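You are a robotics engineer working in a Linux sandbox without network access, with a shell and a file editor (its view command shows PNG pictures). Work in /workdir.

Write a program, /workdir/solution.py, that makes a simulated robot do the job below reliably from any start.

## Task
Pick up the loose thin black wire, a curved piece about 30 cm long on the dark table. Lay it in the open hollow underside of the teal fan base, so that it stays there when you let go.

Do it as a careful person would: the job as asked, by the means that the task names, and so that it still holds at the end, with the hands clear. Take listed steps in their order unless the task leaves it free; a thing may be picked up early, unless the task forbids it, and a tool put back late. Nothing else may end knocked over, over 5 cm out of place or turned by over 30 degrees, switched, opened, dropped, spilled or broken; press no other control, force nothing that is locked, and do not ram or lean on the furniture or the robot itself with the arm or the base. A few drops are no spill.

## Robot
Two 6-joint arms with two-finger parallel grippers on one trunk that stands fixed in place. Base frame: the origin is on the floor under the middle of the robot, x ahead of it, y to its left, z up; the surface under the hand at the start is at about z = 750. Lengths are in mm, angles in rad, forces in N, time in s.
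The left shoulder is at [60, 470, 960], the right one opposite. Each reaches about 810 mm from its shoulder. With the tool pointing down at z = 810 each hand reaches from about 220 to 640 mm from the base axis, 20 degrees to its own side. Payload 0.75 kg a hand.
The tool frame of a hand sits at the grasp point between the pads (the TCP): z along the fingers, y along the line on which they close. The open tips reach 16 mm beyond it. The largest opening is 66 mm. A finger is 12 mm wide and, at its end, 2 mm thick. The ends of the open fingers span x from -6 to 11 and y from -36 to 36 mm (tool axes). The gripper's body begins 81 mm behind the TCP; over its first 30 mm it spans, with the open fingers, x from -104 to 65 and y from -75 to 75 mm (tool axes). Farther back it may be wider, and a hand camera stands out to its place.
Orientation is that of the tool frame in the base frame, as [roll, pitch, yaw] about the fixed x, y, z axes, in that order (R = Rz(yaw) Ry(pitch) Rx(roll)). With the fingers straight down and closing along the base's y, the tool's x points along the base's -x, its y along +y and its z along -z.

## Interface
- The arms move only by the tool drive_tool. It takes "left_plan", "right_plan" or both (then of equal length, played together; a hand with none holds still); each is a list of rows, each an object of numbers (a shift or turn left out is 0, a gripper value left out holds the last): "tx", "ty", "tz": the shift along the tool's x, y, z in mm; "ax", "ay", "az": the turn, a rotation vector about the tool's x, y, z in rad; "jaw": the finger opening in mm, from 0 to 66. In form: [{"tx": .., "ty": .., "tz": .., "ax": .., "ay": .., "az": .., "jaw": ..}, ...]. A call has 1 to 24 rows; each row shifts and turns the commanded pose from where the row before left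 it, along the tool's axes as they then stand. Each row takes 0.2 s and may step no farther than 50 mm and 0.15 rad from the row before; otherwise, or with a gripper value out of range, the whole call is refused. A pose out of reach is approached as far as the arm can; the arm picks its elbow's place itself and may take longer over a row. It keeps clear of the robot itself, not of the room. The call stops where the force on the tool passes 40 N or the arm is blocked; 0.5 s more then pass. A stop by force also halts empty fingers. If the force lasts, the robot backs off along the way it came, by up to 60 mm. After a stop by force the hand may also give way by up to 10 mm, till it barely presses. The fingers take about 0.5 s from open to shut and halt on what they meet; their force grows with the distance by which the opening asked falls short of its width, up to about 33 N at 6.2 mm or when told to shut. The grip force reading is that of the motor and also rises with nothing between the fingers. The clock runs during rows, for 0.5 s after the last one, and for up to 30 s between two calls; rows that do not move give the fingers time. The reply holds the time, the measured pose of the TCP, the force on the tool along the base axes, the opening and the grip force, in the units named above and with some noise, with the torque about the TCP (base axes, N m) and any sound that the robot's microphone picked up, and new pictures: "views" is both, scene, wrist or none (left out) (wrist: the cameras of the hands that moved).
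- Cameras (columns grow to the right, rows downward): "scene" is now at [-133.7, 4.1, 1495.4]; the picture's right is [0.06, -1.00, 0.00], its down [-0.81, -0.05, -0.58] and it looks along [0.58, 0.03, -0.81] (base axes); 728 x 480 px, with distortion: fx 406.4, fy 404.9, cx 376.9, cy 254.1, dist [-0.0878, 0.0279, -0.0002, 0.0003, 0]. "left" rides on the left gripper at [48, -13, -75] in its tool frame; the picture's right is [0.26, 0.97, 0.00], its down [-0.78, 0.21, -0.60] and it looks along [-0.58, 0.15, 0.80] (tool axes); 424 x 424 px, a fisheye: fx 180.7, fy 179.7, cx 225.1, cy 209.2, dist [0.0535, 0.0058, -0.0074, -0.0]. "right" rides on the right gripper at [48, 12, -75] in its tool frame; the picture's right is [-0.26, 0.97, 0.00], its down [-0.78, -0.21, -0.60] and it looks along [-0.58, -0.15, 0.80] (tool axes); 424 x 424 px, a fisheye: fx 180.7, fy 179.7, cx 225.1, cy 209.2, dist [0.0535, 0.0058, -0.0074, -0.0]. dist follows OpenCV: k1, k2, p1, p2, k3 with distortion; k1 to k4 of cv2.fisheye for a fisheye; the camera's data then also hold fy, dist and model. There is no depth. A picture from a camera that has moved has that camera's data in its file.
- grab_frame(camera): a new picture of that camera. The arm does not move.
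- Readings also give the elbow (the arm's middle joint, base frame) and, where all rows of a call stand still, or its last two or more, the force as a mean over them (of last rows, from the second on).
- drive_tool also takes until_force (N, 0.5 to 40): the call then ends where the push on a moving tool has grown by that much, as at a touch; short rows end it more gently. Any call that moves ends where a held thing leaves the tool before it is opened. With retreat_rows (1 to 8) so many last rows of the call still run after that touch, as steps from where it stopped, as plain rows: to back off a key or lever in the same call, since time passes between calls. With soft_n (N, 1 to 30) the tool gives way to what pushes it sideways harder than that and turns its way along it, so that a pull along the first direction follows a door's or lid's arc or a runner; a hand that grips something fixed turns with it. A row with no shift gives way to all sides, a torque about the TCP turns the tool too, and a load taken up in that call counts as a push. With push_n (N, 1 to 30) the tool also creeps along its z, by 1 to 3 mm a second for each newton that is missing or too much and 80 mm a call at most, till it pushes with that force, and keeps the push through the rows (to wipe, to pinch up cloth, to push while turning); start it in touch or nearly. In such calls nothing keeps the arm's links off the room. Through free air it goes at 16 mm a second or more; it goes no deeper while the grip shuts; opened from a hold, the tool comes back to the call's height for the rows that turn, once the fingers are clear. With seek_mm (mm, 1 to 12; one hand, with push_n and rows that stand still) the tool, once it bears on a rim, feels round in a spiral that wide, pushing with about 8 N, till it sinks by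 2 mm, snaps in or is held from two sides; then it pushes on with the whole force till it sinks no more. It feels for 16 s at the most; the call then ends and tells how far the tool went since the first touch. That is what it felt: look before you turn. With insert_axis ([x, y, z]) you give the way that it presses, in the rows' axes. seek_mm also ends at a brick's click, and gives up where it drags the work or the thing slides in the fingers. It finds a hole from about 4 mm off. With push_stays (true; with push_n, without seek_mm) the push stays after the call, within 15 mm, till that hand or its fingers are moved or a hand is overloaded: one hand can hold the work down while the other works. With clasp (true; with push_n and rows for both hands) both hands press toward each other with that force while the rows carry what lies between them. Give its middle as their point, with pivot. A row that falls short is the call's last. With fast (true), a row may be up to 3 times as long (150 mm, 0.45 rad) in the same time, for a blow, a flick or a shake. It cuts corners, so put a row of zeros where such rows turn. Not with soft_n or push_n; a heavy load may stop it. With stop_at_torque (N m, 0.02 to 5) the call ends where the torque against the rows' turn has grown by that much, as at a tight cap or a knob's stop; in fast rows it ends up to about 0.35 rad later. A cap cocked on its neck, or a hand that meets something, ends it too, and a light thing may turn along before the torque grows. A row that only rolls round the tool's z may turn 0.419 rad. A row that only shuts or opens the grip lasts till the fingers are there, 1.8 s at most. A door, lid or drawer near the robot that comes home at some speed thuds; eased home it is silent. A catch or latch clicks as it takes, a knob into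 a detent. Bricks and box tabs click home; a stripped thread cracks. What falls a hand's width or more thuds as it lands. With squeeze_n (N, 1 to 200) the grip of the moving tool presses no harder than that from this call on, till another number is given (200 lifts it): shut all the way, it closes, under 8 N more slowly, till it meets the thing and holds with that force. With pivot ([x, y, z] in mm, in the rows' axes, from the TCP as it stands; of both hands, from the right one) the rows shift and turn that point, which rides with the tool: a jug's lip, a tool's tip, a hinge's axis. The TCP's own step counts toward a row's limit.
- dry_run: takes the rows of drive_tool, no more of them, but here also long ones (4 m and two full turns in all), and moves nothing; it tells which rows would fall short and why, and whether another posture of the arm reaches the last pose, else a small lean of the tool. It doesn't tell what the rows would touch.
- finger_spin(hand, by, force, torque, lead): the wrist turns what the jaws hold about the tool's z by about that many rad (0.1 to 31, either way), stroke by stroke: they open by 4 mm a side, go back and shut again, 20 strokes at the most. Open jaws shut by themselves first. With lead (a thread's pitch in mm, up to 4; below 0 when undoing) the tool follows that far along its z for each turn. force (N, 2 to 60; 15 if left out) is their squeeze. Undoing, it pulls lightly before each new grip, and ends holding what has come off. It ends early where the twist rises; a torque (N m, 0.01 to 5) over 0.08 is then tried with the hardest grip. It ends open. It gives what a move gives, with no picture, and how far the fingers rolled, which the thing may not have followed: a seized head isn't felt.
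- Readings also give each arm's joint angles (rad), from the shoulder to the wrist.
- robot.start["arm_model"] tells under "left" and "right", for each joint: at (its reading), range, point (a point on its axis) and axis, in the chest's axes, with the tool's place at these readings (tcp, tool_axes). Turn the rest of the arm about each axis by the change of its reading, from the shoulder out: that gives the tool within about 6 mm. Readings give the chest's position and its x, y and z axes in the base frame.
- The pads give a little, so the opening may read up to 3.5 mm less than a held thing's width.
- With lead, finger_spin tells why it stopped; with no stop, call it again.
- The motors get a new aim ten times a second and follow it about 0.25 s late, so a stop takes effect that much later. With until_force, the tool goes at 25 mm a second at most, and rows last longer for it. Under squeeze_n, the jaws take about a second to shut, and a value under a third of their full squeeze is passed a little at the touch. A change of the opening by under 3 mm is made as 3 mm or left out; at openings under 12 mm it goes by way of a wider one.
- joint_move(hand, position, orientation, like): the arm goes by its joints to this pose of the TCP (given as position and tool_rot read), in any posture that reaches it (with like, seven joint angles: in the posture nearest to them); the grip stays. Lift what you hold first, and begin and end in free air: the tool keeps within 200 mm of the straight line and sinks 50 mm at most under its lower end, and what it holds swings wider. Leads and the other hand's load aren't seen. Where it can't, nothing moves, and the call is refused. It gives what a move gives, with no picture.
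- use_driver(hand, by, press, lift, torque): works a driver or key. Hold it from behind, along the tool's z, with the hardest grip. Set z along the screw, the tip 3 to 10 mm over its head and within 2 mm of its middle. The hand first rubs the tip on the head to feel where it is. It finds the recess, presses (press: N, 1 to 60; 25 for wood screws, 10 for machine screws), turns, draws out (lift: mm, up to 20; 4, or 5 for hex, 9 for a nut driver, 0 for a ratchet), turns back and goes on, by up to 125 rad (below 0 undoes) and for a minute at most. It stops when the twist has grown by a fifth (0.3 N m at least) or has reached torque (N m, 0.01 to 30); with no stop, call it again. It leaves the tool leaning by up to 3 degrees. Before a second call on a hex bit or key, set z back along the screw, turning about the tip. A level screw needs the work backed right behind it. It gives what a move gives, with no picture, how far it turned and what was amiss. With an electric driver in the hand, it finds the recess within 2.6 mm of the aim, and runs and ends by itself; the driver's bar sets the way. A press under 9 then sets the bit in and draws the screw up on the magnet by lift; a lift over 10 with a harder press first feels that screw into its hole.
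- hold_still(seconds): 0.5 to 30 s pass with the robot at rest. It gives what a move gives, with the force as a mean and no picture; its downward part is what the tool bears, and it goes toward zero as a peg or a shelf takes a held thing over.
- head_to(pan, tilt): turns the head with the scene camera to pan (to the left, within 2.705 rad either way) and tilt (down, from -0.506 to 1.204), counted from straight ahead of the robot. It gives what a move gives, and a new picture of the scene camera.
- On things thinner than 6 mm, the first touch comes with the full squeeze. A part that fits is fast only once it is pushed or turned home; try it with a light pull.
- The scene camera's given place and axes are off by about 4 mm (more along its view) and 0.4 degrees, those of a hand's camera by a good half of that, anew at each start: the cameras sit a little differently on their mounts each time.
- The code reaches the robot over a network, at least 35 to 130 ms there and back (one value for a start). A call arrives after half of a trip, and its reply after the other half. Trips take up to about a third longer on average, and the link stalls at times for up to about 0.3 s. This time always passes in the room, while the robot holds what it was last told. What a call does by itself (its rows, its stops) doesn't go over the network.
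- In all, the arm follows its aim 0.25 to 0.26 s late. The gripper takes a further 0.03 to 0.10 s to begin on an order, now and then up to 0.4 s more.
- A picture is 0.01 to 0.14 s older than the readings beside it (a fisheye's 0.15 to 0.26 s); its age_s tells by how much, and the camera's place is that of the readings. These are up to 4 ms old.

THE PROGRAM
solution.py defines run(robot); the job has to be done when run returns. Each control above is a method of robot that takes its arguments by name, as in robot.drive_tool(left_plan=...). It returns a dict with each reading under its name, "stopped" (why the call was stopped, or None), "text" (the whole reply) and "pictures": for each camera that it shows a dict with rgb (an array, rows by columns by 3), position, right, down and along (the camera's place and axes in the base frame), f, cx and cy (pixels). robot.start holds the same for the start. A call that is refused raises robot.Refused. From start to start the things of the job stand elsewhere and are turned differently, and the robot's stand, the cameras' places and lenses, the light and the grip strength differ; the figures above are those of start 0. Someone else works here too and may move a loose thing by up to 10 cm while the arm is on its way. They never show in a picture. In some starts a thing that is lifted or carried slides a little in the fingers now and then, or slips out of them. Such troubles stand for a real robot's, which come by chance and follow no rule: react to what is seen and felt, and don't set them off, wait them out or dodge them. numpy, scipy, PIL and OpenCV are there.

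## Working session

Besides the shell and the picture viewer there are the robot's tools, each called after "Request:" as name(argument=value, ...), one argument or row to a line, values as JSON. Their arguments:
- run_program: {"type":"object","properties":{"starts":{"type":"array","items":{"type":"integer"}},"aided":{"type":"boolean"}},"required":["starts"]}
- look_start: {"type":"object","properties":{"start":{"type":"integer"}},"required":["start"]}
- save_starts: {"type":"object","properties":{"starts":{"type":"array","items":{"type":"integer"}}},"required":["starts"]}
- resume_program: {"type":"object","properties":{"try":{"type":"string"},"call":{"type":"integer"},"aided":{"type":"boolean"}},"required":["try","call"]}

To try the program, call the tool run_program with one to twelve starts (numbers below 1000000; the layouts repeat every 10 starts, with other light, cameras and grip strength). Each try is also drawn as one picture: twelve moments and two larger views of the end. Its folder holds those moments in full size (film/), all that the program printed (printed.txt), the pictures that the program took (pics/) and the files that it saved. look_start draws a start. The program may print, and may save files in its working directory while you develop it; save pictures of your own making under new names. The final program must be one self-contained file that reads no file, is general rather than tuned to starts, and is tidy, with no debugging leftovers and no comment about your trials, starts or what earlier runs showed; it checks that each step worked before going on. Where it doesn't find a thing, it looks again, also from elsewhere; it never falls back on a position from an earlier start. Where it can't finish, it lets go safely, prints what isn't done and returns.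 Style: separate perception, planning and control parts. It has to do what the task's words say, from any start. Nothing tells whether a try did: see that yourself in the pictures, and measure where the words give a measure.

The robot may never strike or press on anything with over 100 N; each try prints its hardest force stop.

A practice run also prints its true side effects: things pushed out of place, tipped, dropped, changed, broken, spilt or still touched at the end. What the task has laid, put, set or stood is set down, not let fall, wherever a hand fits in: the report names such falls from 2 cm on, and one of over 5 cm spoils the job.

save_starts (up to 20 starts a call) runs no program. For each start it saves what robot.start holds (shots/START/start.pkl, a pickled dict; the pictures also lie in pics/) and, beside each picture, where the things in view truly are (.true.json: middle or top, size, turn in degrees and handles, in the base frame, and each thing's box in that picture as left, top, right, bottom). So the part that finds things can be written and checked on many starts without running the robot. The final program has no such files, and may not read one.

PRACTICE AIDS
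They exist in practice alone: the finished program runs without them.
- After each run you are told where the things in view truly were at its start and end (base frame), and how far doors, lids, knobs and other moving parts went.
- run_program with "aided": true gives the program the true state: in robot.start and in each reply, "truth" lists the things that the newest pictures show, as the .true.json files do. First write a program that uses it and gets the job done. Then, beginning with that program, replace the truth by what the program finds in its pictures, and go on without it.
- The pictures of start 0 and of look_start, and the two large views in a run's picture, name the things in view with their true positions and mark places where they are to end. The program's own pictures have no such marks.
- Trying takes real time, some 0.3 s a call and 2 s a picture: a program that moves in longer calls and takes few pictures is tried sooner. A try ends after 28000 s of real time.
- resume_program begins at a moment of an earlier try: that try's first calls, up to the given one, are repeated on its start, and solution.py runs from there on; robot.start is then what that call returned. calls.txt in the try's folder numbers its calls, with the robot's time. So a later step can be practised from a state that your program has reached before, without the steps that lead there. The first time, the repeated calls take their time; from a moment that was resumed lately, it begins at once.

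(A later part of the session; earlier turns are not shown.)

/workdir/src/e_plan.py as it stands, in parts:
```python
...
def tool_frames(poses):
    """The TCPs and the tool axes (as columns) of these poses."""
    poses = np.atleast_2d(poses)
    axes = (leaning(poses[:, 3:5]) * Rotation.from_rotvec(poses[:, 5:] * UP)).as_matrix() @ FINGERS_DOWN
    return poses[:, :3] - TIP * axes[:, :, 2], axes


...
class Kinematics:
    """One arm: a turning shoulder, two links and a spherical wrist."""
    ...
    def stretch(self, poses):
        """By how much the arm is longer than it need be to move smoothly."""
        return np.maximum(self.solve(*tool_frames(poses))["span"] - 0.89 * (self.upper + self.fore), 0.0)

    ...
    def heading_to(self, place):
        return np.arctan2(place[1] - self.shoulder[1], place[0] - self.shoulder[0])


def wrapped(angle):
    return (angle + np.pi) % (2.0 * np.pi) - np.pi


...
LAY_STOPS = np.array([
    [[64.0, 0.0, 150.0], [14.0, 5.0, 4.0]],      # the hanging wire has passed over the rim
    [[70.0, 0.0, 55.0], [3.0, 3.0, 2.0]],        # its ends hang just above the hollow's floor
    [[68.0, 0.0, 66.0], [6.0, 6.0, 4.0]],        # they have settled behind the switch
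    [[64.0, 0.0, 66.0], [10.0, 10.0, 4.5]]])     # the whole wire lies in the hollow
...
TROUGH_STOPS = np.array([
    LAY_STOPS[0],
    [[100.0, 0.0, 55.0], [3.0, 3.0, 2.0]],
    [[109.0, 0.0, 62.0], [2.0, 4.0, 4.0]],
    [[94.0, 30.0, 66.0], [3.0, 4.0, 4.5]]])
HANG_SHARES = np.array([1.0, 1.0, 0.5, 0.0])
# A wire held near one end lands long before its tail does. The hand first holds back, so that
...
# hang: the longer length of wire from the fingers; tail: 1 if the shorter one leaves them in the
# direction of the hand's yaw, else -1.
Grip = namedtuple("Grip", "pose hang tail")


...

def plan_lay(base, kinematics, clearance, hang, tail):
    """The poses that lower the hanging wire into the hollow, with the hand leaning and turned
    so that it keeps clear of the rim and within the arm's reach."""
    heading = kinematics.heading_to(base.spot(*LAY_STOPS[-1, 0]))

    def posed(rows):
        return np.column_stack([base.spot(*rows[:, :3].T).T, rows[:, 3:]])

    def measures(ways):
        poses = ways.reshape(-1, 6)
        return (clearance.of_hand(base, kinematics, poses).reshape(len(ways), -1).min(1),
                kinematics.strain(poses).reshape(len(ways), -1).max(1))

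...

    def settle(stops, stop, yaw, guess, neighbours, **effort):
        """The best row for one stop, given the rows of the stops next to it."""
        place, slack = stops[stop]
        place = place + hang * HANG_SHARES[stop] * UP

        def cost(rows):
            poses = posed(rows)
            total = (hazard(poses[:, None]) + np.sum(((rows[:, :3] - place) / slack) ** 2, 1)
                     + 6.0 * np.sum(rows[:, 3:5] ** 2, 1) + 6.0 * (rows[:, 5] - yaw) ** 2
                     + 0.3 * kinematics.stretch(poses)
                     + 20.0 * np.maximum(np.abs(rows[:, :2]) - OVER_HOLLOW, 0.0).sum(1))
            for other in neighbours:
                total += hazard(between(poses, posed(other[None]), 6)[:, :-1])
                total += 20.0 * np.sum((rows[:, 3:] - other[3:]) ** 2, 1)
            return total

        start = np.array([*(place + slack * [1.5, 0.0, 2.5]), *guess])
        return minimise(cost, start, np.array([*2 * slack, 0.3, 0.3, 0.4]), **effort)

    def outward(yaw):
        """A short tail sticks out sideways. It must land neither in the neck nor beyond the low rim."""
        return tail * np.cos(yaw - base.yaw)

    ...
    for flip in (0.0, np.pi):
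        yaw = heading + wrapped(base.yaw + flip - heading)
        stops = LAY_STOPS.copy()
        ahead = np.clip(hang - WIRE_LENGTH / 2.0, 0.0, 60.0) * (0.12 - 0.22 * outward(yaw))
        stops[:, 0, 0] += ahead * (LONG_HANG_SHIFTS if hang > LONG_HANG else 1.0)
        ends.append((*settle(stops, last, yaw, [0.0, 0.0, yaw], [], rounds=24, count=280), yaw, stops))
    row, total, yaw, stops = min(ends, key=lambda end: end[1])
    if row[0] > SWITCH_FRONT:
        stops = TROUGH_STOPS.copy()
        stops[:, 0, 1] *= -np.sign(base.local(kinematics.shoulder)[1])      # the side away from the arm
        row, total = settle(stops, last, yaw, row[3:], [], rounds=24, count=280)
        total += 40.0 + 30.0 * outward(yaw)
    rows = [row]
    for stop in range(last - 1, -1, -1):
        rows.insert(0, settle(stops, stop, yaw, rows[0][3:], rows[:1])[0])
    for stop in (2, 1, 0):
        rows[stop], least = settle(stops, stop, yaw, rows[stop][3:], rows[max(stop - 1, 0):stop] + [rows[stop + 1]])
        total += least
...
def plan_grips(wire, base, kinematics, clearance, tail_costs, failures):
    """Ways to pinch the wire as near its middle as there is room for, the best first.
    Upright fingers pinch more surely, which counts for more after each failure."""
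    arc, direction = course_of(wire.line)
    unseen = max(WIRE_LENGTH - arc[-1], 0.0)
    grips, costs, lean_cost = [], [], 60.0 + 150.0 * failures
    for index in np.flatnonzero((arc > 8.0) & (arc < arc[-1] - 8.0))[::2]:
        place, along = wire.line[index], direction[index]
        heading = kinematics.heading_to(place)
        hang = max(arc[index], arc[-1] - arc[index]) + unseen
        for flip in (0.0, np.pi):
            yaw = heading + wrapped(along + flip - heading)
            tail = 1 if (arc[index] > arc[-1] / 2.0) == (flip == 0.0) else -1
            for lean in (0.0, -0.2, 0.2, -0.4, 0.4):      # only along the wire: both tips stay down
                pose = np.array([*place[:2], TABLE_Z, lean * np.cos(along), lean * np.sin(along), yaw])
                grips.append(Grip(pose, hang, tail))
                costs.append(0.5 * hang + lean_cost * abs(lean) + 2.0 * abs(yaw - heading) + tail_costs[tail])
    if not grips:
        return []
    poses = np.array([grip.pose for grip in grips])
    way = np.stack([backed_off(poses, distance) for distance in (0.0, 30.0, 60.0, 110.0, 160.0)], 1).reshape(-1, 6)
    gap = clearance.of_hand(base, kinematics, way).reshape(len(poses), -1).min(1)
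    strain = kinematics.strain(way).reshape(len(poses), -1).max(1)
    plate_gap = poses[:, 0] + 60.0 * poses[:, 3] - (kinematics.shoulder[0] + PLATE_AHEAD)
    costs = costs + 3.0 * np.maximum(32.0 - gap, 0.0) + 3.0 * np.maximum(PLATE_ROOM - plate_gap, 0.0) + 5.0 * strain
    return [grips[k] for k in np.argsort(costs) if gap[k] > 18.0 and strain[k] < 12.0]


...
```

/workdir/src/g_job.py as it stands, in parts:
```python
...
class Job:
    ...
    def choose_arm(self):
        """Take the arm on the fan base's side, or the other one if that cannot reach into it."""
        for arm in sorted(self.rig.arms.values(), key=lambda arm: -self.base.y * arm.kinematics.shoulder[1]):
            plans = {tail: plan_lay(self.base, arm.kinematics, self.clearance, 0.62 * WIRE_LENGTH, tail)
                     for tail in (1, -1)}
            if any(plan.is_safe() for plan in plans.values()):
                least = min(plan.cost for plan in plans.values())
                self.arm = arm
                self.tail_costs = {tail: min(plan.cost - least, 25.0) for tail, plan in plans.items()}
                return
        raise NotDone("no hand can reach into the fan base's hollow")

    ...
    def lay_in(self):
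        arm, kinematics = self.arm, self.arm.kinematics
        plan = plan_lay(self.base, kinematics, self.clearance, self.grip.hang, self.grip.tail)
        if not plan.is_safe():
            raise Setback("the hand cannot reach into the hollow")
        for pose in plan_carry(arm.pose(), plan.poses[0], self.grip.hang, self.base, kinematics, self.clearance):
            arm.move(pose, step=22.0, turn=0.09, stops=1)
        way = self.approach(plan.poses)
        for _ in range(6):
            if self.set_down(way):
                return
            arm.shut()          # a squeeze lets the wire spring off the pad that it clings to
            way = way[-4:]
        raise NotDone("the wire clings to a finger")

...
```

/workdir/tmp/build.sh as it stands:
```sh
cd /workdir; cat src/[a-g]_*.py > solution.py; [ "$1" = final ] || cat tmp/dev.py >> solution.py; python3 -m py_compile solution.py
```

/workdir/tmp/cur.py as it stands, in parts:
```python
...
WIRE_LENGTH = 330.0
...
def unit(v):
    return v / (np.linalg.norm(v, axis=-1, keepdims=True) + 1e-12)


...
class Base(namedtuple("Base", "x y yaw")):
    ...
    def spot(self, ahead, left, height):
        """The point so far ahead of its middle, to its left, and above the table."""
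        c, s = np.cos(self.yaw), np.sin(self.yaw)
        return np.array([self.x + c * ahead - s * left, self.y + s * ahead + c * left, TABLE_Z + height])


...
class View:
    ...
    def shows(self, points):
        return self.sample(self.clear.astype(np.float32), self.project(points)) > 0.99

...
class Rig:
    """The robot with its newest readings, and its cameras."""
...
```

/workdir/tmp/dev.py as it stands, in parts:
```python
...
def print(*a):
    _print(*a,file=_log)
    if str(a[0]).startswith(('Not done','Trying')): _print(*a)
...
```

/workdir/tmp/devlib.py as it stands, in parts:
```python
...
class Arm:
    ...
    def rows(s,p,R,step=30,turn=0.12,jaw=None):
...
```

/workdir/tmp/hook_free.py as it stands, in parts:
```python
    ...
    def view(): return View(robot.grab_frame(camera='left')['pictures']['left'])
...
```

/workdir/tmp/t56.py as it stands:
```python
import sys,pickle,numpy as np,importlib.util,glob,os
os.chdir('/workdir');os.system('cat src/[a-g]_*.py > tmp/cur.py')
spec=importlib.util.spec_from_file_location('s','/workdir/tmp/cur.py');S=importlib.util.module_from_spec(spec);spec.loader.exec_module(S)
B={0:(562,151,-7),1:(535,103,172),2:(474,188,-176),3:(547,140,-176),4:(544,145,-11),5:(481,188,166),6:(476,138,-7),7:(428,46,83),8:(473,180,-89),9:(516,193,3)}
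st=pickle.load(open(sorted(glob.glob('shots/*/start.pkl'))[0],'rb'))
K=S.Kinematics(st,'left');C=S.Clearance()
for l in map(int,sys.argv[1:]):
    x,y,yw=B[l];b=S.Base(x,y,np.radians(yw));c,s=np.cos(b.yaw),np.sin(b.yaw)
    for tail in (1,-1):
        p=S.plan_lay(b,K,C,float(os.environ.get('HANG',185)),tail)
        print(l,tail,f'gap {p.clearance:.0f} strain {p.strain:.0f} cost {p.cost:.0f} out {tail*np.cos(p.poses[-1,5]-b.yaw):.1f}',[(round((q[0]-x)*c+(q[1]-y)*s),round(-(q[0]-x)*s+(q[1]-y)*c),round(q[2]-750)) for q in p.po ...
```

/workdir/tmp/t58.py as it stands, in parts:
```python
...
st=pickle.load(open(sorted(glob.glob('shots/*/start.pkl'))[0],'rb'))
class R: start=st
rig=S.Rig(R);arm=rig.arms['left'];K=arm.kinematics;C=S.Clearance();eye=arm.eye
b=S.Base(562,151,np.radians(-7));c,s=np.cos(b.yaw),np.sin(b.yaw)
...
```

```bash
cd /workdir && export OMP_NUM_THREADS=1 OPENBLAS_NUM_THREADS=1 && cp tmp/src_v8/e_plan.py src/e_plan.py && python3 - <<'E'
p='/workdir/src/e_plan.py';s=open(p).read()
def rep(a,b):
    global s
    assert s.count(a)==1,(a,s.count(a))
    s=s.replace(a,b)
rep('''    [[100.0, 0.0, 55.0], [3.0, 3.0, 2.0]],
    [[111.0, 0.0, 62.0], [2.0, 4.0, 4.0]],
    [[98.0, 0.0, 66.0], [3.0, 8.0, 4.5]]])
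''','''    [[98.0, 0.0, 55.0], [3.0, 3.0, 2.0]],
    [[109.0, 0.0, 62.0], [2.0, 4.0, 4.0]],
    [[96.0, 0.0, 66.0], [3.0, 8.0, 4.5]]])
TROUGH_TURN = 0.3            # the ends slide on the way they curl, so they are turned from the low rim
''')
rep('''# direction of the hand's yaw, else -1.
Grip = namedtuple("Grip", "pose hang tail")
''','''# direction of the hand's yaw, else -1; curl: 1 if the ends curl to the left of it, -1 if to the right.
Grip = namedtuple("Grip", "pose hang tail curl")
''')
rep('''def plan_lay(base, kinematics, clearance, hang, tail):
    """The poses that lower the hanging wire into the hollow, with the hand leaning and turned
    so that it keeps clear of the rim and within the arm's reach."""
    heading = kinematics.heading_to(base.spot(*LAY_STOPS[-1, 0]))
''','''def plan_lay(grip, eye, base, kinematics, clearance):
    """The poses that lower the hanging wire into the hollow, with the hand leaning and turned so
    that it keeps clear of the rim, stays within the arm's reach and has the hollow in view."""
    hang, heading = grip.hang, kinematics.heading_to(base.spot(*LAY_STOPS[-1, 0]))
''')
rep('''    def settle(stops, stop,''','''    def askance(poses):
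        """How far from the middle of the hand's picture the front of the hollow shows."""
        tcp, axes = tool_frames(poses)
        seen = np.einsum("ni,nij->nj", base.spot(110.0, 0.0, 25.0) - tcp, axes)
        return np.arccos(unit(seen - eye.position) @ eye.axes[2])

    def settle(stops, stop,''')
rep('''+ 6.0 * (rows[:, 5] - yaw) ** 2
                     + 0.3 * kinematics.stretch(poses)
''','''+ 50.0 * (rows[:, 5] - yaw) ** 2
                     + 0.3 * kinematics.stretch(poses) + 150.0 * np.maximum(askance(poses) - 0.95, 0.0)
''')
rep("return tail * np.cos(yaw - base.yaw)","return grip.tail * np.cos(yaw - base.yaw)")
rep('''        stops = TROUGH_STOPS
''','''        stops, yaw = TROUGH_STOPS, yaw + TROUGH_TURN * grip.curl * np.cos(yaw - base.yaw)
''')
rep('''    unseen = max(WIRE_LENGTH - arc[-1], 0.0)
''','''    unseen = max(WIRE_LENGTH - arc[-1], 0.0)
    curl = np.clip(np.unwrap(direction)[-1] - direction[0], -1.0, 1.0)
''')
rep("grips.append(Grip(pose, hang, tail))","grips.append(Grip(pose, hang, tail, curl * np.cos(flip)))")
open(p,'w').write(s)
p='/workdir/src/g_job.py';s=open(p).read()
rep('''            plans = {tail: plan_lay(self.base, arm.kinematics, self.clearance, 0.62 * WIRE_LENGTH, tail)
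                     for tail in (1, -1)}
''','''            plans = {tail: plan_lay(Grip(None, 0.62 * WIRE_LENGTH, tail, 0.0), arm.eye, self.base,
                                    arm.kinematics, self.clearance) for tail in (1, -1)}
''')
rep("plan_lay(self.base, kinematics, self.clearance, self.grip.hang, self.grip.tail)","plan_lay(self.grip, arm.eye, self.base, kinematics, self.clearance)")
open(p,'w').write(s)
p='/workdir/tmp/t56.py';s=open(p).read()
rep("K=S.Kinematics(st,'left');","class R: start=st\narm=S.Rig(R).arms['left'];K=arm.kinematics;")
rep("    for tail in (1,-1):\n        p=S.plan_lay(b,K,C,float(os.environ.get('HANG',185)),tail)","    for tail,curl in ((1,1),(-1,1),(-1,-1)):\n        p=S.plan_lay(S.Grip(None,float(os.environ.get('HANG',185)),tail,curl),arm.eye,b,K,C)")
rep("print(l,tail,","print(l,tail,curl,")
rep("np.round([p.poses[-1,3]*c+p.poses[-1,4]*s,-p.poses[-1,3]*s+p.poses[-1,4]*c,p.poses[-1,5]-b.yaw],2))","*[np.round([q[3]*c+q[4]*s,-q[3]*s+q[4]*c,S.wrapped(q[5]-b.yaw)],2).tolist() for q in p.poses[1:]])")
open(p,'w').write(s)
E
python3 tmp/t56.py 0 4 9 6 7 8 1; HANG=225 python3 tmp/t56.py 0 4
```

```text
0 1 1 gap 20 strain 0 cost 229 out 1.0 [(60, 0, 335), (98, 0, 240), (116, 1, 152), (100, 8, 91)] [-0.78, 0.53, 0.22] [-0.56, 0.51, -0.01] [-0.51, 0.22, -0.06]
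0 -1 1 gap 20 strain 0 cost 176 out -1.0 [(59, 0, 335), (98, 0, 240), (116, -1, 154), (100, 8, 91)] [-0.73, 0.53, 0.29] [-0.55, 0.58, 0.2] [-0.51, 0.22, -0.06]
0 -1 -1 gap 20 strain 0 cost 166 out -1.0 [(41, 1, 334), (96, 1, 240), (117, -5, 150), (101, -2, 90)] [-0.69, 0.53, -0.14] [-0.56, 0.56, -0.07] [-0.5, 0.3, -0.22]
4 1 1 gap 20 strain 0 cost 196 out 1.0 [(59, 0, 335), (98, 0, 240), (111, 1, 156), (101, -3, 86)] [-0.76, 0.43, 0.25] [-0.54, 0.43, 0.11] [-0.47, 0.24, -0.14]
4 -1 1 gap 20 strain 0 cost 142 out -1.0 [(60, 0, 335), (98, 0, 240), (112, 2, 157), (99, 9, 90)] [-0.74, 0.49, 0.3] [-0.5, 0.52, 0.3] [-0.46, 0.21, -0.06]
4 -1 -1 gap 20 strain 0 cost 138 out -1.0 [(45, 1, 334), (96, 1, 239), (111, -2, 157), (99, -1, 86)] [-0.7, 0.48, -0.14] [-0.52, 0.44, 0.0] [-0.45, 0.27, -0.28]
9 1 1 gap 31 strain 0 cost 37 out 1.0 [(57, 0, 335), (68, 0, 240), (74, 4, 160), (83, 3, 73)] [-0.27, 0.49, -0.01] [-0.06, 0.53, -0.04] [-0.08, 0.22, -0.09]
9 -1 1 gap 29 strain 0 cost 34 out -1.0 [(66, 0, 335), (77, 0, 240), (80, 2, 159), (96, 2, 72)] [-0.3, 0.51, -0.01] [-0.14, 0.55, -0.04] [-0.23, 0.2, -0.13]
9 -1 -1 gap 29 strain 0 cost 34 out -1.0 [(66, 0, 335), (77, 0, 240), (80, 2, 159), (96, 2, 72)] [-0.3, 0.51, -0.01] [-0.14, 0.55, -0.04] [-0.23, 0.2, -0.13]
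6 1 1 gap 31 strain 0 cost 39 out 1.0 [(57, 0, 335), (68, 0, 240), (74, 1, 160), (83, 2, 73)] [-0.29, 0.49, -0.0] [-0.05, 0.5, -0.02] [-0.09, 0.23, -0.1]
6 -1 1 gap 28 strain 0 cost 36 out -1.0 [(66, 0, 335), (77, 0, 240), (78, 2, 161), (96, 1, 72)] [-0.34, 0.46, -0.01] [-0.16, 0.5, -0.02] [-0.23, 0.21, -0.13]
6 -1 -1 gap 28 strain 0 cost 36 out -1.0 [(66, 0, 335), (77, 0, 240), (78, 2, 161), (96, 1, 72)] [-0.34, 0.46, -0.01] [-0.16, 0.5, -0.02] [-0.23, 0.21, -0.13]
7 1 1 gap 32 strain 0 cost 5 out 1.0 [(65, 0, 335), (68, 0, 240), (66, 0, 158), (63, 0, 71)] [0.18, 0.15, -0.0] [0.14, 0.04, -0.0] [0.15, -0.0, 0.0]
7 -1 1 gap 32 strain 0 cost 5 out -1.0 [(73, 1, 335), (77, 0, 240), (75, 0, 158), (75, 1, 70)] [0.12, 0.16, -0.0] [0.05, 0.05, -0.0] [0.0, -0.01, 0.01]
7 -1 -1 gap 32 strain 0 cost 5 out -1.0 [(73, 1, 335), (77, 0, 240), (75, 0, 158), (75, 1, 70)] [0.12, 0.16, -0.0] [0.05, 0.05, -0.0] [0.0, -0.01, 0.01]
8 1 1 gap 32 strain 0 cost 10 out 1.0 [(58, 0, 335), (68, 0, 240), (67, -1, 159), (70, -3, 72)] [-0.02, -0.38, 0.01] [0.15, -0.35, 0.03] [0.05, -0.14, 0.02]
8 -1 1 gap 32 strain 0 cost 8 out -1.0 [(67, -1, 335), (77, 0, 240), (76, -1, 159), (75, -2, 71)] [-0.12, -0.33, 0.0] [0.02, -0.26, -0.0] [0.0, -0.13, 0.0]
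8 -1 -1 gap 32 strain 0 cost 8 out -1.0 [(67, -1, 335), (77, 0, 240), (76, -1, 159), (75, -2, 71)] [-0.12, -0.33, 0.0] [0.02, -0.26, -0.0] [0.0, -0.13, 0.0]
1 1 1 gap 32 strain 0 cost 6 out 1.0 [(66, 0, 335), (68, 0, 240), (67, 0, 159), (64, 0, 70)] [0.31, -0.09, 0.0] [0.25, -0.01, 0.01] [0.11, -0.0, -0.0]
1 -1 1 gap 32 strain 0 cost 6 out -1.0 [(75, 0, 335), (77, 0, 240), (75, 0, 158), (70, 0, 71)] [0.24, -0.12, 0.0] [0.13, -0.04, -0.0] [0.08, 0.01, -0.02]
1 -1 -1 gap 32 strain 0 cost 6 out -1.0 [(75, 0, 335), (77, 0, 240), (75, 0, 158), (70, 0, 71)] [0.24, -0.12, 0.0] [0.13, -0.04, -0.0] [0.08, 0.01, -0.02]
0 1 1 gap 18 strain 0 cost 241 out 1.0 [(55, 0, 375), (97, 0, 280), (112, 2, 171), (99, 6, 91)] [-0.8, 0.68, 0.32] [-0.52, 0.77, 0.21] [-0.5, 0.25, -0.08]
0 -1 1 gap 18 strain 0 cost 187 out -1.0 [(54, 0, 375), (97, 0, 280), (113, 0, 170), (98, 7, 91)] [-0.8, 0.69, 0.31] [-0.52, 0.8, 0.21] [-0.49, 0.24, -0.08]
0 -1 -1 gap 20 strain 0 cost 177 out -1.0 [(27, 2, 373), (96, 0, 280), (113, -2, 169), (102, -4, 90)] [-0.64, 0.55, -0.07] [-0.58, 0.53, -0.08] [-0.5, 0.32, -0.22]
4 1 1 gap 20 strain 0 cost 197 out 1.0 [(55, 1, 375), (97, 0, 280), (109, 0, 176), (102, 6, 89)] [-0.81, 0.5, 0.32] [-0.57, 0.43, 0.28] [-0.46, 0.24, -0.08]
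4 -1 1 gap 20 strain 0 cost 144 out -1.0 [(54, 0, 374), (98, 0, 280), (112, -1, 169), (98, 7, 85)] [-0.81, 0.52, 0.32] [-0.57, 0.51, 0.22] [-0.45, 0.2, -0.07]
4 -1 -1 gap 20 strain 0 cost 151 out -1.0 [(30, 2, 373), (96, 1, 280), (112, 1, 177), (99, -7, 86)] [-0.62, 0.56, -0.11] [-0.51, 0.6, -0.09] [-0.47, 0.25, -0.2]
```

```bash
cd /workdir && sh tmp/build.sh && echo built
```

```text
built
```

Request:
run_program(
  starts=[144,6164,104,174,184,194,24,114,170,180,190,200],
  aided=true,
)

```text
start 144: the program ran to its end; ended at 112 s after 78 calls; force stops 0; side effects: none; picture: runs/056_start144/film.png
truly, at the start (base frame, mm): black wire middle [250.0, 233.0, 751.0]; fan base middle [544.0, 145.0, 785.0], turned -11.0 degrees; insulating tape middle [490.0, 610.0, 759.0], turned -90.0 degrees; pliers middle [321.0, 642.0, 758.0], turned 0.0 degrees; front cover middle [628.0, -94.0, 765.0], turned -74.0 degrees
truly, at the end (base frame, mm): black wire middle [672.0, 87.0, 761.0]; fan base middle [544.0, 145.0, 785.0], turned -11.0 degrees; pliers middle [321.0, 642.0, 758.0], turned 0.0 degrees; insulating tape middle [490.0, 610.0, 759.0], turned -90.0 degrees; yellow screwdriver middle [574.0, -418.0, 758.0], turned -51.0 degrees; capacitor middle [619.0, -442.0, 761.0], turned -14.0 degrees; paint brush middle [560.0, 705.0, 757.0], turned 7.0 degrees
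truly, parts that move: low key slides from 0 (shut) to 6 (open) mm: -0 at the start, -0 to -0 on the way, -0 at the end; off key slides from 0 (shut) to 6 (open) mm: -0 at the start, -0 to -0 on the way, -0 at the end; medium key slides from 0 (shut) to 6 (open) mm: -0 at the start, -0 to -0 on the way, -0 at the end; high key slides from 0 (shut) to 6 (open) mm: -0 at the start, -0 to -0 on the way, -0 at the end
Not done: the wire is not known to lie in the fan base, because a piece too short to be gripped hangs over the rim.

start 6164: the program ran to its end; ended at 119 s after 76 calls; force stops 0; side effects: none; picture: runs/056_start6164/film.png
truly, at the start (base frame, mm): black wire middle [250.0, 233.0, 751.0]; fan base middle [544.0, 145.0, 785.0], turned -11.0 degrees; yellow screwdriver middle [574.0, -418.0, 758.0], turned -51.0 degrees; capacitor middle [619.0, -442.0, 761.0], turned -14.0 degrees; insulating tape middle [490.0, 610.0, 759.0], turned -90.0 degrees; pliers middle [321.0, 642.0, 758.0], turned 0.0 degrees; guard nut middle [703.0, -525.0, 757.0], turned -90.0 degrees; bottom plate middle [721.0, -642.0, 798.0], turned -83.0 degrees; rear guard middle [704.0, -687.0, 815.0], turned -90.0 degrees; paint brush middle [560.0, 705.0, 757.0], turned 7.0 degrees; swing knob middle [616.0, -185.0, 758.0], turned -95.0 degrees
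truly, at the end (base frame, mm): black wire middle [634.0, 109.0, 783.0]; fan base middle [544.0, 145.0, 785.0], turned -11.0 degrees; yellow screwdriver middle [574.0, -418.0, 758.0], turned -51.0 degrees; pliers middle [321.0, 642.0, 758.0], turned 0.0 degrees; capacitor middle [619.0, -442.0, 761.0], turned -14.0 degrees; insulating tape middle [490.0, 610.0, 759.0], turned -90.0 degrees; capacitor lead middle [679.0, -454.0, 755.0]; capacitor lead middle [678.0, -436.0, 755.0]; guard nut middle [703.0, -525.0, 757.0], turned -90.0 degrees; white motor lead middle [700.0, -334.0, 762.0]; yellow motor lead middle [698.0, -333.0, 758.0]; blue motor lead middle [700.0, -339.0, 754.0]; bottom plate middle [721.0, -642.0, 798.0], turned -83.0 degrees; paint brush middle [560.0, 705.0, 757.0], turned 7.0 degrees; rear guard middle [704.0, -687.0, 815.0], turned -90.0 degrees; swing knob middle [616.0, -185.0, 758.0], turned -95.0 degrees
truly, parts that move: low key slides from 0 (shut) to 6 (open) mm: -0 at the start, -0 to -0 on the way, -0 at the end; medium key slides from 0 (shut) to 6 (open) mm: -0 at the start, -0 to -0 on the way, -0 at the end; off key slides from 0 (shut) to 6 (open) mm: -0 at the start, -0 to -0 on the way, -0 at the end; high key slides from 0 (shut) to 6 (open) mm: -0 at the start, -0 to -0 on the way, -0 at the end

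start 104: the program ran to its end; ended at 123 s after 88 calls; force stops 0; side effects: none; picture: runs/056_start104/film.png
truly, at the start (base frame, mm): black wire middle [250.0, 233.0, 751.0]; fan base middle [544.0, 145.0, 785.0], turned -11.0 degrees; front cover middle [628.0, -94.0, 765.0], turned -74.0 degrees
truly, at the end (base frame, mm): black wire middle [636.0, 107.0, 782.0]; fan base middle [544.0, 145.0, 785.0], turned -11.0 degrees; pliers middle [321.0, 642.0, 758.0], turned 0.0 degrees; insulating tape middle [490.0, 610.0, 759.0], turned -90.0 degrees; yellow screwdriver middle [574.0, -418.0, 758.0], turned -51.0 degrees; capacitor middle [619.0, -442.0, 761.0], turned -14.0 degrees; paint brush middle [560.0, 705.0, 757.0], turned 7.0 degrees
truly, parts that move: low key slides from 0 (shut) to 6 (open) mm: -0 at the start, -0 to -0 on the way, -0 at the end; off key slides from 0 (shut) to 6 (open) mm: -0 at the start, -0 to -0 on the way, -0 at the end; medium key slides from 0 (shut) to 6 (open) mm: -0 at the start, -0 to -0 on the way, -0 at the end; high key slides from 0 (shut) to 6 (open) mm: -0 at the start, -0 to -0 on the way, -0 at the end
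solution.py:786: RuntimeWarning: invalid value encountered in arccos
  return np.arccos(unit(seen - eye.position) @ eye.axes[2])

start 174: the program ran to its end; ended at 109 s after 73 calls; force stops 0; side effects: none; picture: runs/056_start174/film.png
truly, at the start (base frame, mm): black wire middle [250.0, 233.0, 751.0]; fan base middle [544.0, 145.0, 785.0], turned -11.0 degrees; front cover middle [628.0, -94.0, 765.0], turned -74.0 degrees
truly, at the end (base frame, mm): black wire middle [633.0, 114.0, 783.0]; fan base middle [544.0, 145.0, 785.0], turned -11.0 degrees; pliers middle [321.0, 642.0, 758.0], turned 0.0 degrees; insulating tape middle [490.0, 610.0, 759.0], turned -90.0 degrees; yellow screwdriver middle [574.0, -418.0, 758.0], turned -51.0 degrees; capacitor middle [619.0, -442.0, 761.0], turned -14.0 degrees; paint brush middle [560.0, 705.0, 757.0], turned 7.0 degrees
truly, parts that move: low key slides from 0 (shut) to 6 (open) mm: -0 at the start, -0 to -0 on the way, -0 at the end; off key slides from 0 (shut) to 6 (open) mm: -0 at the start, -0 to -0 on the way, -0 at the end; medium key slides from 0 (shut) to 6 (open) mm: -0 at the start, -0 to -0 on the way, -0 at the end; high key slides from 0 (shut) to 6 (open) mm: -0 at the start, -0 to -0 on the way, -0 at the end

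start 184: the program ran to its end; ended at 132 s after 84 calls; force stops 0; side effects: none; picture: runs/056_start184/film.png
truly, at the start (base frame, mm): black wire middle [250.0, 233.0, 751.0]; fan base middle [544.0, 145.0, 785.0], turned -11.0 degrees; front cover middle [628.0, -94.0, 765.0], turned -74.0 degrees
truly, at the end (base frame, mm): black wire middle [637.0, 107.0, 783.0]; fan base middle [544.0, 145.0, 785.0], turned -11.0 degrees; pliers middle [321.0, 642.0, 758.0], turned 0.0 degrees; insulating tape middle [490.0, 610.0, 759.0], turned -90.0 degrees; yellow screwdriver middle [574.0, -418.0, 758.0], turned -51.0 degrees; capacitor middle [619.0, -442.0, 761.0], turned -14.0 degrees; paint brush middle [560.0, 705.0, 757.0], turned 7.0 degrees
truly, parts that move: off key slides from 0 (shut) to 6 (open) mm: -0 at the start, -0 to -0 on the way, -0 at the end; low key slides from 0 (shut) to 6 (open) mm: -0 at the start, -0 to -0 on the way, -0 at the end; medium key slides from 0 (shut) to 6 (open) mm: -0 at the start, -0 to -0 on the way, -0 at the end; high key slides from 0 (shut) to 6 (open) mm: -0 at the start, -0 to -0 on the way, -0 at the end
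solution.py:786: RuntimeWarning: invalid value encountered in arccos
  return np.arccos(unit(seen - eye.position) @ eye.axes[2])

start 194: the program ran to its end; ended at 94 s after 71 calls; force stops 0; side effects: none; picture: runs/056_start194/film.png
truly, at the start (base frame, mm): black wire middle [250.0, 233.0, 751.0]; fan base middle [544.0, 145.0, 785.0], turned -11.0 degrees; front cover middle [628.0, -94.0, 765.0], turned -74.0 degrees
truly, at the end (base frame, mm): black wire middle [628.0, 107.0, 778.0]; fan base middle [544.0, 145.0, 785.0], turned -11.0 degrees; pliers middle [321.0, 642.0, 758.0], turned 0.0 degrees; insulating tape middle [490.0, 610.0, 759.0], turned -90.0 degrees; yellow screwdriver middle [574.0, -418.0, 758.0], turned -51.0 degrees; capacitor middle [619.0, -442.0, 761.0], turned -14.0 degrees; paint brush middle [560.0, 705.0, 757.0], turned 7.0 degrees
truly, parts that move: off key slides from 0 (shut) to 6 (open) mm: -0 at the start, -0 to -0 on the way, -0 at the end; low key slides from 0 (shut) to 6 (open) mm: -0 at the start, -0 to -0 on the way, -0 at the end; medium key slides from 0 (shut) to 6 (open) mm: -0 at the start, -0 to -0 on the way, -0 at the end; high key slides from 0 (shut) to 6 (open) mm: -0 at the start, -0 to -0 on the way, -0 at the end

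start 24: the program ran to its end; ended at 118 s after 79 calls; force stops 0; side effects: none; picture: runs/056_start24/film.png
truly, at the start (base frame, mm): black wire middle [250.0, 233.0, 751.0]; fan base middle [544.0, 145.0, 785.0], turned -11.0 degrees; yellow screwdriver middle [574.0, -418.0, 758.0], turned -51.0 degrees; capacitor middle [619.0, -442.0, 761.0], turned -14.0 degrees; guard nut middle [703.0, -525.0, 757.0], turned -90.0 degrees; white motor lead middle [700.0, -334.0, 762.0]; yellow motor lead middle [698.0, -333.0, 758.0]; bottom plate middle [721.0, -642.0, 798.0], turned -83.0 degrees; rear guard middle [704.0, -687.0, 815.0], turned -90.0 degrees; swing knob middle [616.0, -185.0, 758.0], turned -95.0 degrees
truly, at the end (base frame, mm): black wire middle [639.0, 114.0, 784.0]; fan base middle [544.0, 145.0, 785.0], turned -11.0 degrees; yellow screwdriver middle [574.0, -418.0, 758.0], turned -51.0 degrees; capacitor middle [619.0, -442.0, 761.0], turned -14.0 degrees; pliers middle [321.0, 642.0, 758.0], turned 0.0 degrees; insulating tape middle [490.0, 610.0, 759.0], turned -90.0 degrees; capacitor lead middle [678.0, -436.0, 755.0]; guard nut middle [703.0, -525.0, 757.0], turned -90.0 degrees; white motor lead middle [700.0, -334.0, 762.0]; yellow motor lead middle [698.0, -333.0, 758.0]; blue motor lead middle [700.0, -339.0, 754.0]; bottom plate middle [721.0, -642.0, 798.0], turned -83.0 degrees; paint brush middle [560.0, 705.0, 757.0], turned 7.0 degrees; rear guard middle [704.0, -687.0, 815.0], turned -90.0 degrees; swing knob middle [616.0, -185.0, 758.0], turned -95.0 degrees
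truly, parts that move: high key slides from 0 (shut) to 6 (open) mm: -0 at the start, -0 to -0 on the way, -0 at the end; low key slides from 0 (shut) to 6 (open) mm: -0 at the start, -0 to -0 on the way, -0 at the end; medium key slides from 0 (shut) to 6 (open) mm: -0 at the start, -0 to -0 on the way, -0 at the end; off key slides from 0 (shut) to 6 (open) mm: -0 at the start, -0 to -0 on the way, -0 at the end
solution.py:786: RuntimeWarning: invalid value encountered in arccos
  return np.arccos(unit(seen - eye.position) @ eye.axes[2])

start 114: the program ran to its end; ended at 111 s after 77 calls; force stops 0; side effects: none; picture: runs/056_start114/film.png
truly, at the start (base frame, mm): black wire middle [250.0, 233.0, 751.0]; fan base middle [544.0, 145.0, 785.0], turned -11.0 degrees; pliers middle [321.0, 642.0, 758.0], turned 0.0 degrees; front cover middle [628.0, -94.0, 765.0], turned -74.0 degrees
truly, at the end (base frame, mm): black wire middle [632.0, 105.0, 783.0]; fan base middle [544.0, 145.0, 785.0], turned -11.0 degrees; pliers middle [321.0, 642.0, 758.0], turned 0.0 degrees; insulating tape middle [490.0, 610.0, 759.0], turned -90.0 degrees; yellow screwdriver middle [574.0, -418.0, 758.0], turned -51.0 degrees; capacitor middle [619.0, -442.0, 761.0], turned -14.0 degrees; paint brush middle [560.0, 705.0, 757.0], turned 7.0 degrees
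truly, parts that move: low key slides from 0 (shut) to 6 (open) mm: -0 at the start, -0 to -0 on the way, -0 at the end; off key slides from 0 (shut) to 6 (open) mm: -0 at the start, -0 to -0 on the way, -0 at the end; medium key slides from 0 (shut) to 6 (open) mm: -0 at the start, -0 to -0 on the way, -0 at the end; high key slides from 0 (shut) to 6 (open) mm: -0 at the start, -0 to -0 on the way, -0 at the end

start 170: the program ran to its end; ended at 110 s after 76 calls; force stops 0; side effects: none; picture: runs/056_start170/film.png
truly, at the start (base frame, mm): black wire middle [250.0, 233.0, 751.0]; fan base middle [562.0, 151.0, 785.0], turned -7.0 degrees; pliers middle [321.0, 642.0, 758.0], turned 0.0 degrees; insulating tape middle [490.0, 610.0, 759.0], turned -90.0 degrees
truly, at the end (base frame, mm): black wire middle [656.0, 116.0, 782.0]; fan base middle [562.0, 151.0, 785.0], turned -7.0 degrees; pliers middle [321.0, 642.0, 758.0], turned 0.0 degrees; insulating tape middle [490.0, 610.0, 759.0], turned -90.0 degrees; yellow screwdriver middle [574.0, -418.0, 758.0], turned -51.0 degrees; capacitor middle [619.0, -442.0, 761.0], turned -14.0 degrees; paint brush middle [560.0, 705.0, 757.0], turned 7.0 degrees
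truly, parts that move: low key slides from 0 (shut) to 6 (open) mm: -0 at the start, -0 to -0 on the way, -0 at the end; medium key slides from 0 (shut) to 6 (open) mm: -0 at the start, -0 to -0 on the way, -0 at the end; off key slides from 0 (shut) to 6 (open) mm: -0 at the start, -0 to -0 on the way, -0 at the end; high key slides from 0 (shut) to 6 (open) mm: -0 at the start, -0 to -0 on the way, -0 at the end

start 180: the program ran to its end; ended at 102 s after 78 calls; force stops 0; side effects: none; picture: runs/056_start180/film.png
truly, at the start (base frame, mm): black wire middle [250.0, 233.0, 751.0]; fan base middle [562.0, 151.0, 785.0], turned -7.0 degrees
truly, at the end (base frame, mm): black wire middle [690.0, 114.0, 765.0]; fan base middle [562.0, 151.0, 785.0], turned -7.0 degrees; pliers middle [321.0, 642.0, 758.0], turned 0.0 degrees; insulating tape middle [490.0, 610.0, 759.0], turned -90.0 degrees; yellow screwdriver middle [574.0, -418.0, 758.0], turned -51.0 degrees; capacitor middle [619.0, -442.0, 761.0], turned -14.0 degrees; paint brush middle [560.0, 705.0, 757.0], turned 7.0 degrees
truly, parts that move: high key slides from 0 (shut) to 6 (open) mm: -0 at the start, -0 to -0 on the way, -0 at the end; low key slides from 0 (shut) to 6 (open) mm: -0 at the start, -0 to -0 on the way, -0 at the end; off key slides from 0 (shut) to 6 (open) mm: -0 at the start, -0 to -0 on the way, -0 at the end; medium key slides from 0 (shut) to 6 (open) mm: -0 at the start, -0 to -0 on the way, -0 at the end
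Not done: the wire is not known to lie in the fan base, because a piece too short to be gripped hangs over the rim.

start 190: the program ran to its end; ended at 105 s after 74 calls; force stops 0; side effects: none; picture: runs/056_start190/film.png
truly, at the start (base frame, mm): black wire middle [250.0, 233.0, 751.0]; fan base middle [562.0, 151.0, 785.0], turned -7.0 degrees; pliers middle [321.0, 642.0, 758.0], turned 0.0 degrees
truly, at the end (base frame, mm): black wire middle [654.0, 121.0, 784.0]; fan base middle [562.0, 151.0, 785.0], turned -7.0 degrees; pliers middle [321.0, 642.0, 758.0], turned 0.0 degrees; insulating tape middle [490.0, 610.0, 759.0], turned -90.0 degrees; yellow screwdriver middle [574.0, -418.0, 758.0], turned -51.0 degrees; capacitor middle [619.0, -442.0, 761.0], turned -14.0 degrees; paint brush middle [560.0, 705.0, 757.0], turned 7.0 degrees
truly, parts that move: low key slides from 0 (shut) to 6 (open) mm: -0 at the start, -0 to -0 on the way, -0 at the end; off key slides from 0 (shut) to 6 (open) mm: -0 at the start, -0 to -0 on the way, -0 at the end; medium key slides from 0 (shut) to 6 (open) mm: -0 at the start, -0 to -0 on the way, -0 at the end; high key slides from 0 (shut) to 6 (open) mm: -0 at the start, -0 to -0 on the way, -0 at the end
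solution.py:786: RuntimeWarning: invalid value encountered in arccos
  return np.arccos(unit(seen - eye.position) @ eye.axes[2])

start 200: the program ran to its end; ended at 102 s after 75 calls; force stops 0; side effects: none; picture: runs/056_start200/film.png
truly, at the start (base frame, mm): black wire middle [250.0, 233.0, 751.0]; fan base middle [562.0, 151.0, 785.0], turned -7.0 degrees; yellow screwdriver middle [574.0, -418.0, 758.0], turned -51.0 degrees; capacitor middle [619.0, -442.0, 761.0], turned -14.0 degrees; capacitor lead middle [678.0, -436.0, 755.0]; guard nut middle [703.0, -525.0, 757.0], turned -90.0 degrees; white motor lead middle [700.0, -334.0, 762.0]; yellow motor lead middle [698.0, -333.0, 758.0]; bottom plate middle [721.0, -642.0, 798.0], turned -83.0 degrees; red motor lead middle [708.0, -336.0, 758.0]; rear guard middle [704.0, -687.0, 815.0], turned -90.0 degrees; pliers middle [321.0, 642.0, 758.0], turned 0.0 degrees
truly, at the end (base frame, mm): black wire middle [653.0, 131.0, 778.0]; fan base middle [562.0, 151.0, 785.0], turned -7.0 degrees; yellow screwdriver middle [574.0, -418.0, 758.0], turned -51.0 degrees; capacitor middle [619.0, -442.0, 761.0], turned -14.0 degrees; pliers middle [321.0, 642.0, 758.0], turned 0.0 degrees; insulating tape middle [490.0, 610.0, 759.0], turned -90.0 degrees; capacitor lead middle [678.0, -436.0, 755.0]; guard nut middle [703.0, -525.0, 757.0], turned -90.0 degrees; white motor lead middle [700.0, -334.0, 762.0]; yellow motor lead middle [698.0, -333.0, 758.0]; blue motor lead middle [700.0, -339.0, 754.0]; bottom plate middle [721.0, -642.0, 798.0], turned -83.0 degrees; paint brush middle [560.0, 705.0, 757.0], turned 7.0 degrees; rear guard middle [704.0, -687.0, 815.0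], turned -90.0 degrees; swing knob middle [616.0, -185.0, 758.0], turned -95.0 degrees
truly, parts that move: low key slides from 0 (shut) to 6 (open) mm: -0 at the start, -0 to -0 on the way, -0 at the end; medium key slides from 0 (shut) to 6 (open) mm: -0 at the start, -0 to -0 on the way, -0 at the end; off key slides from 0 (shut) to 6 (open) mm: -0 at the start, -0 to -0 on the way, -0 at the end; high key slides from 0 (shut) to 6 (open) mm: -0 at the start, -0 to -0 on the way, -0 at the end
```

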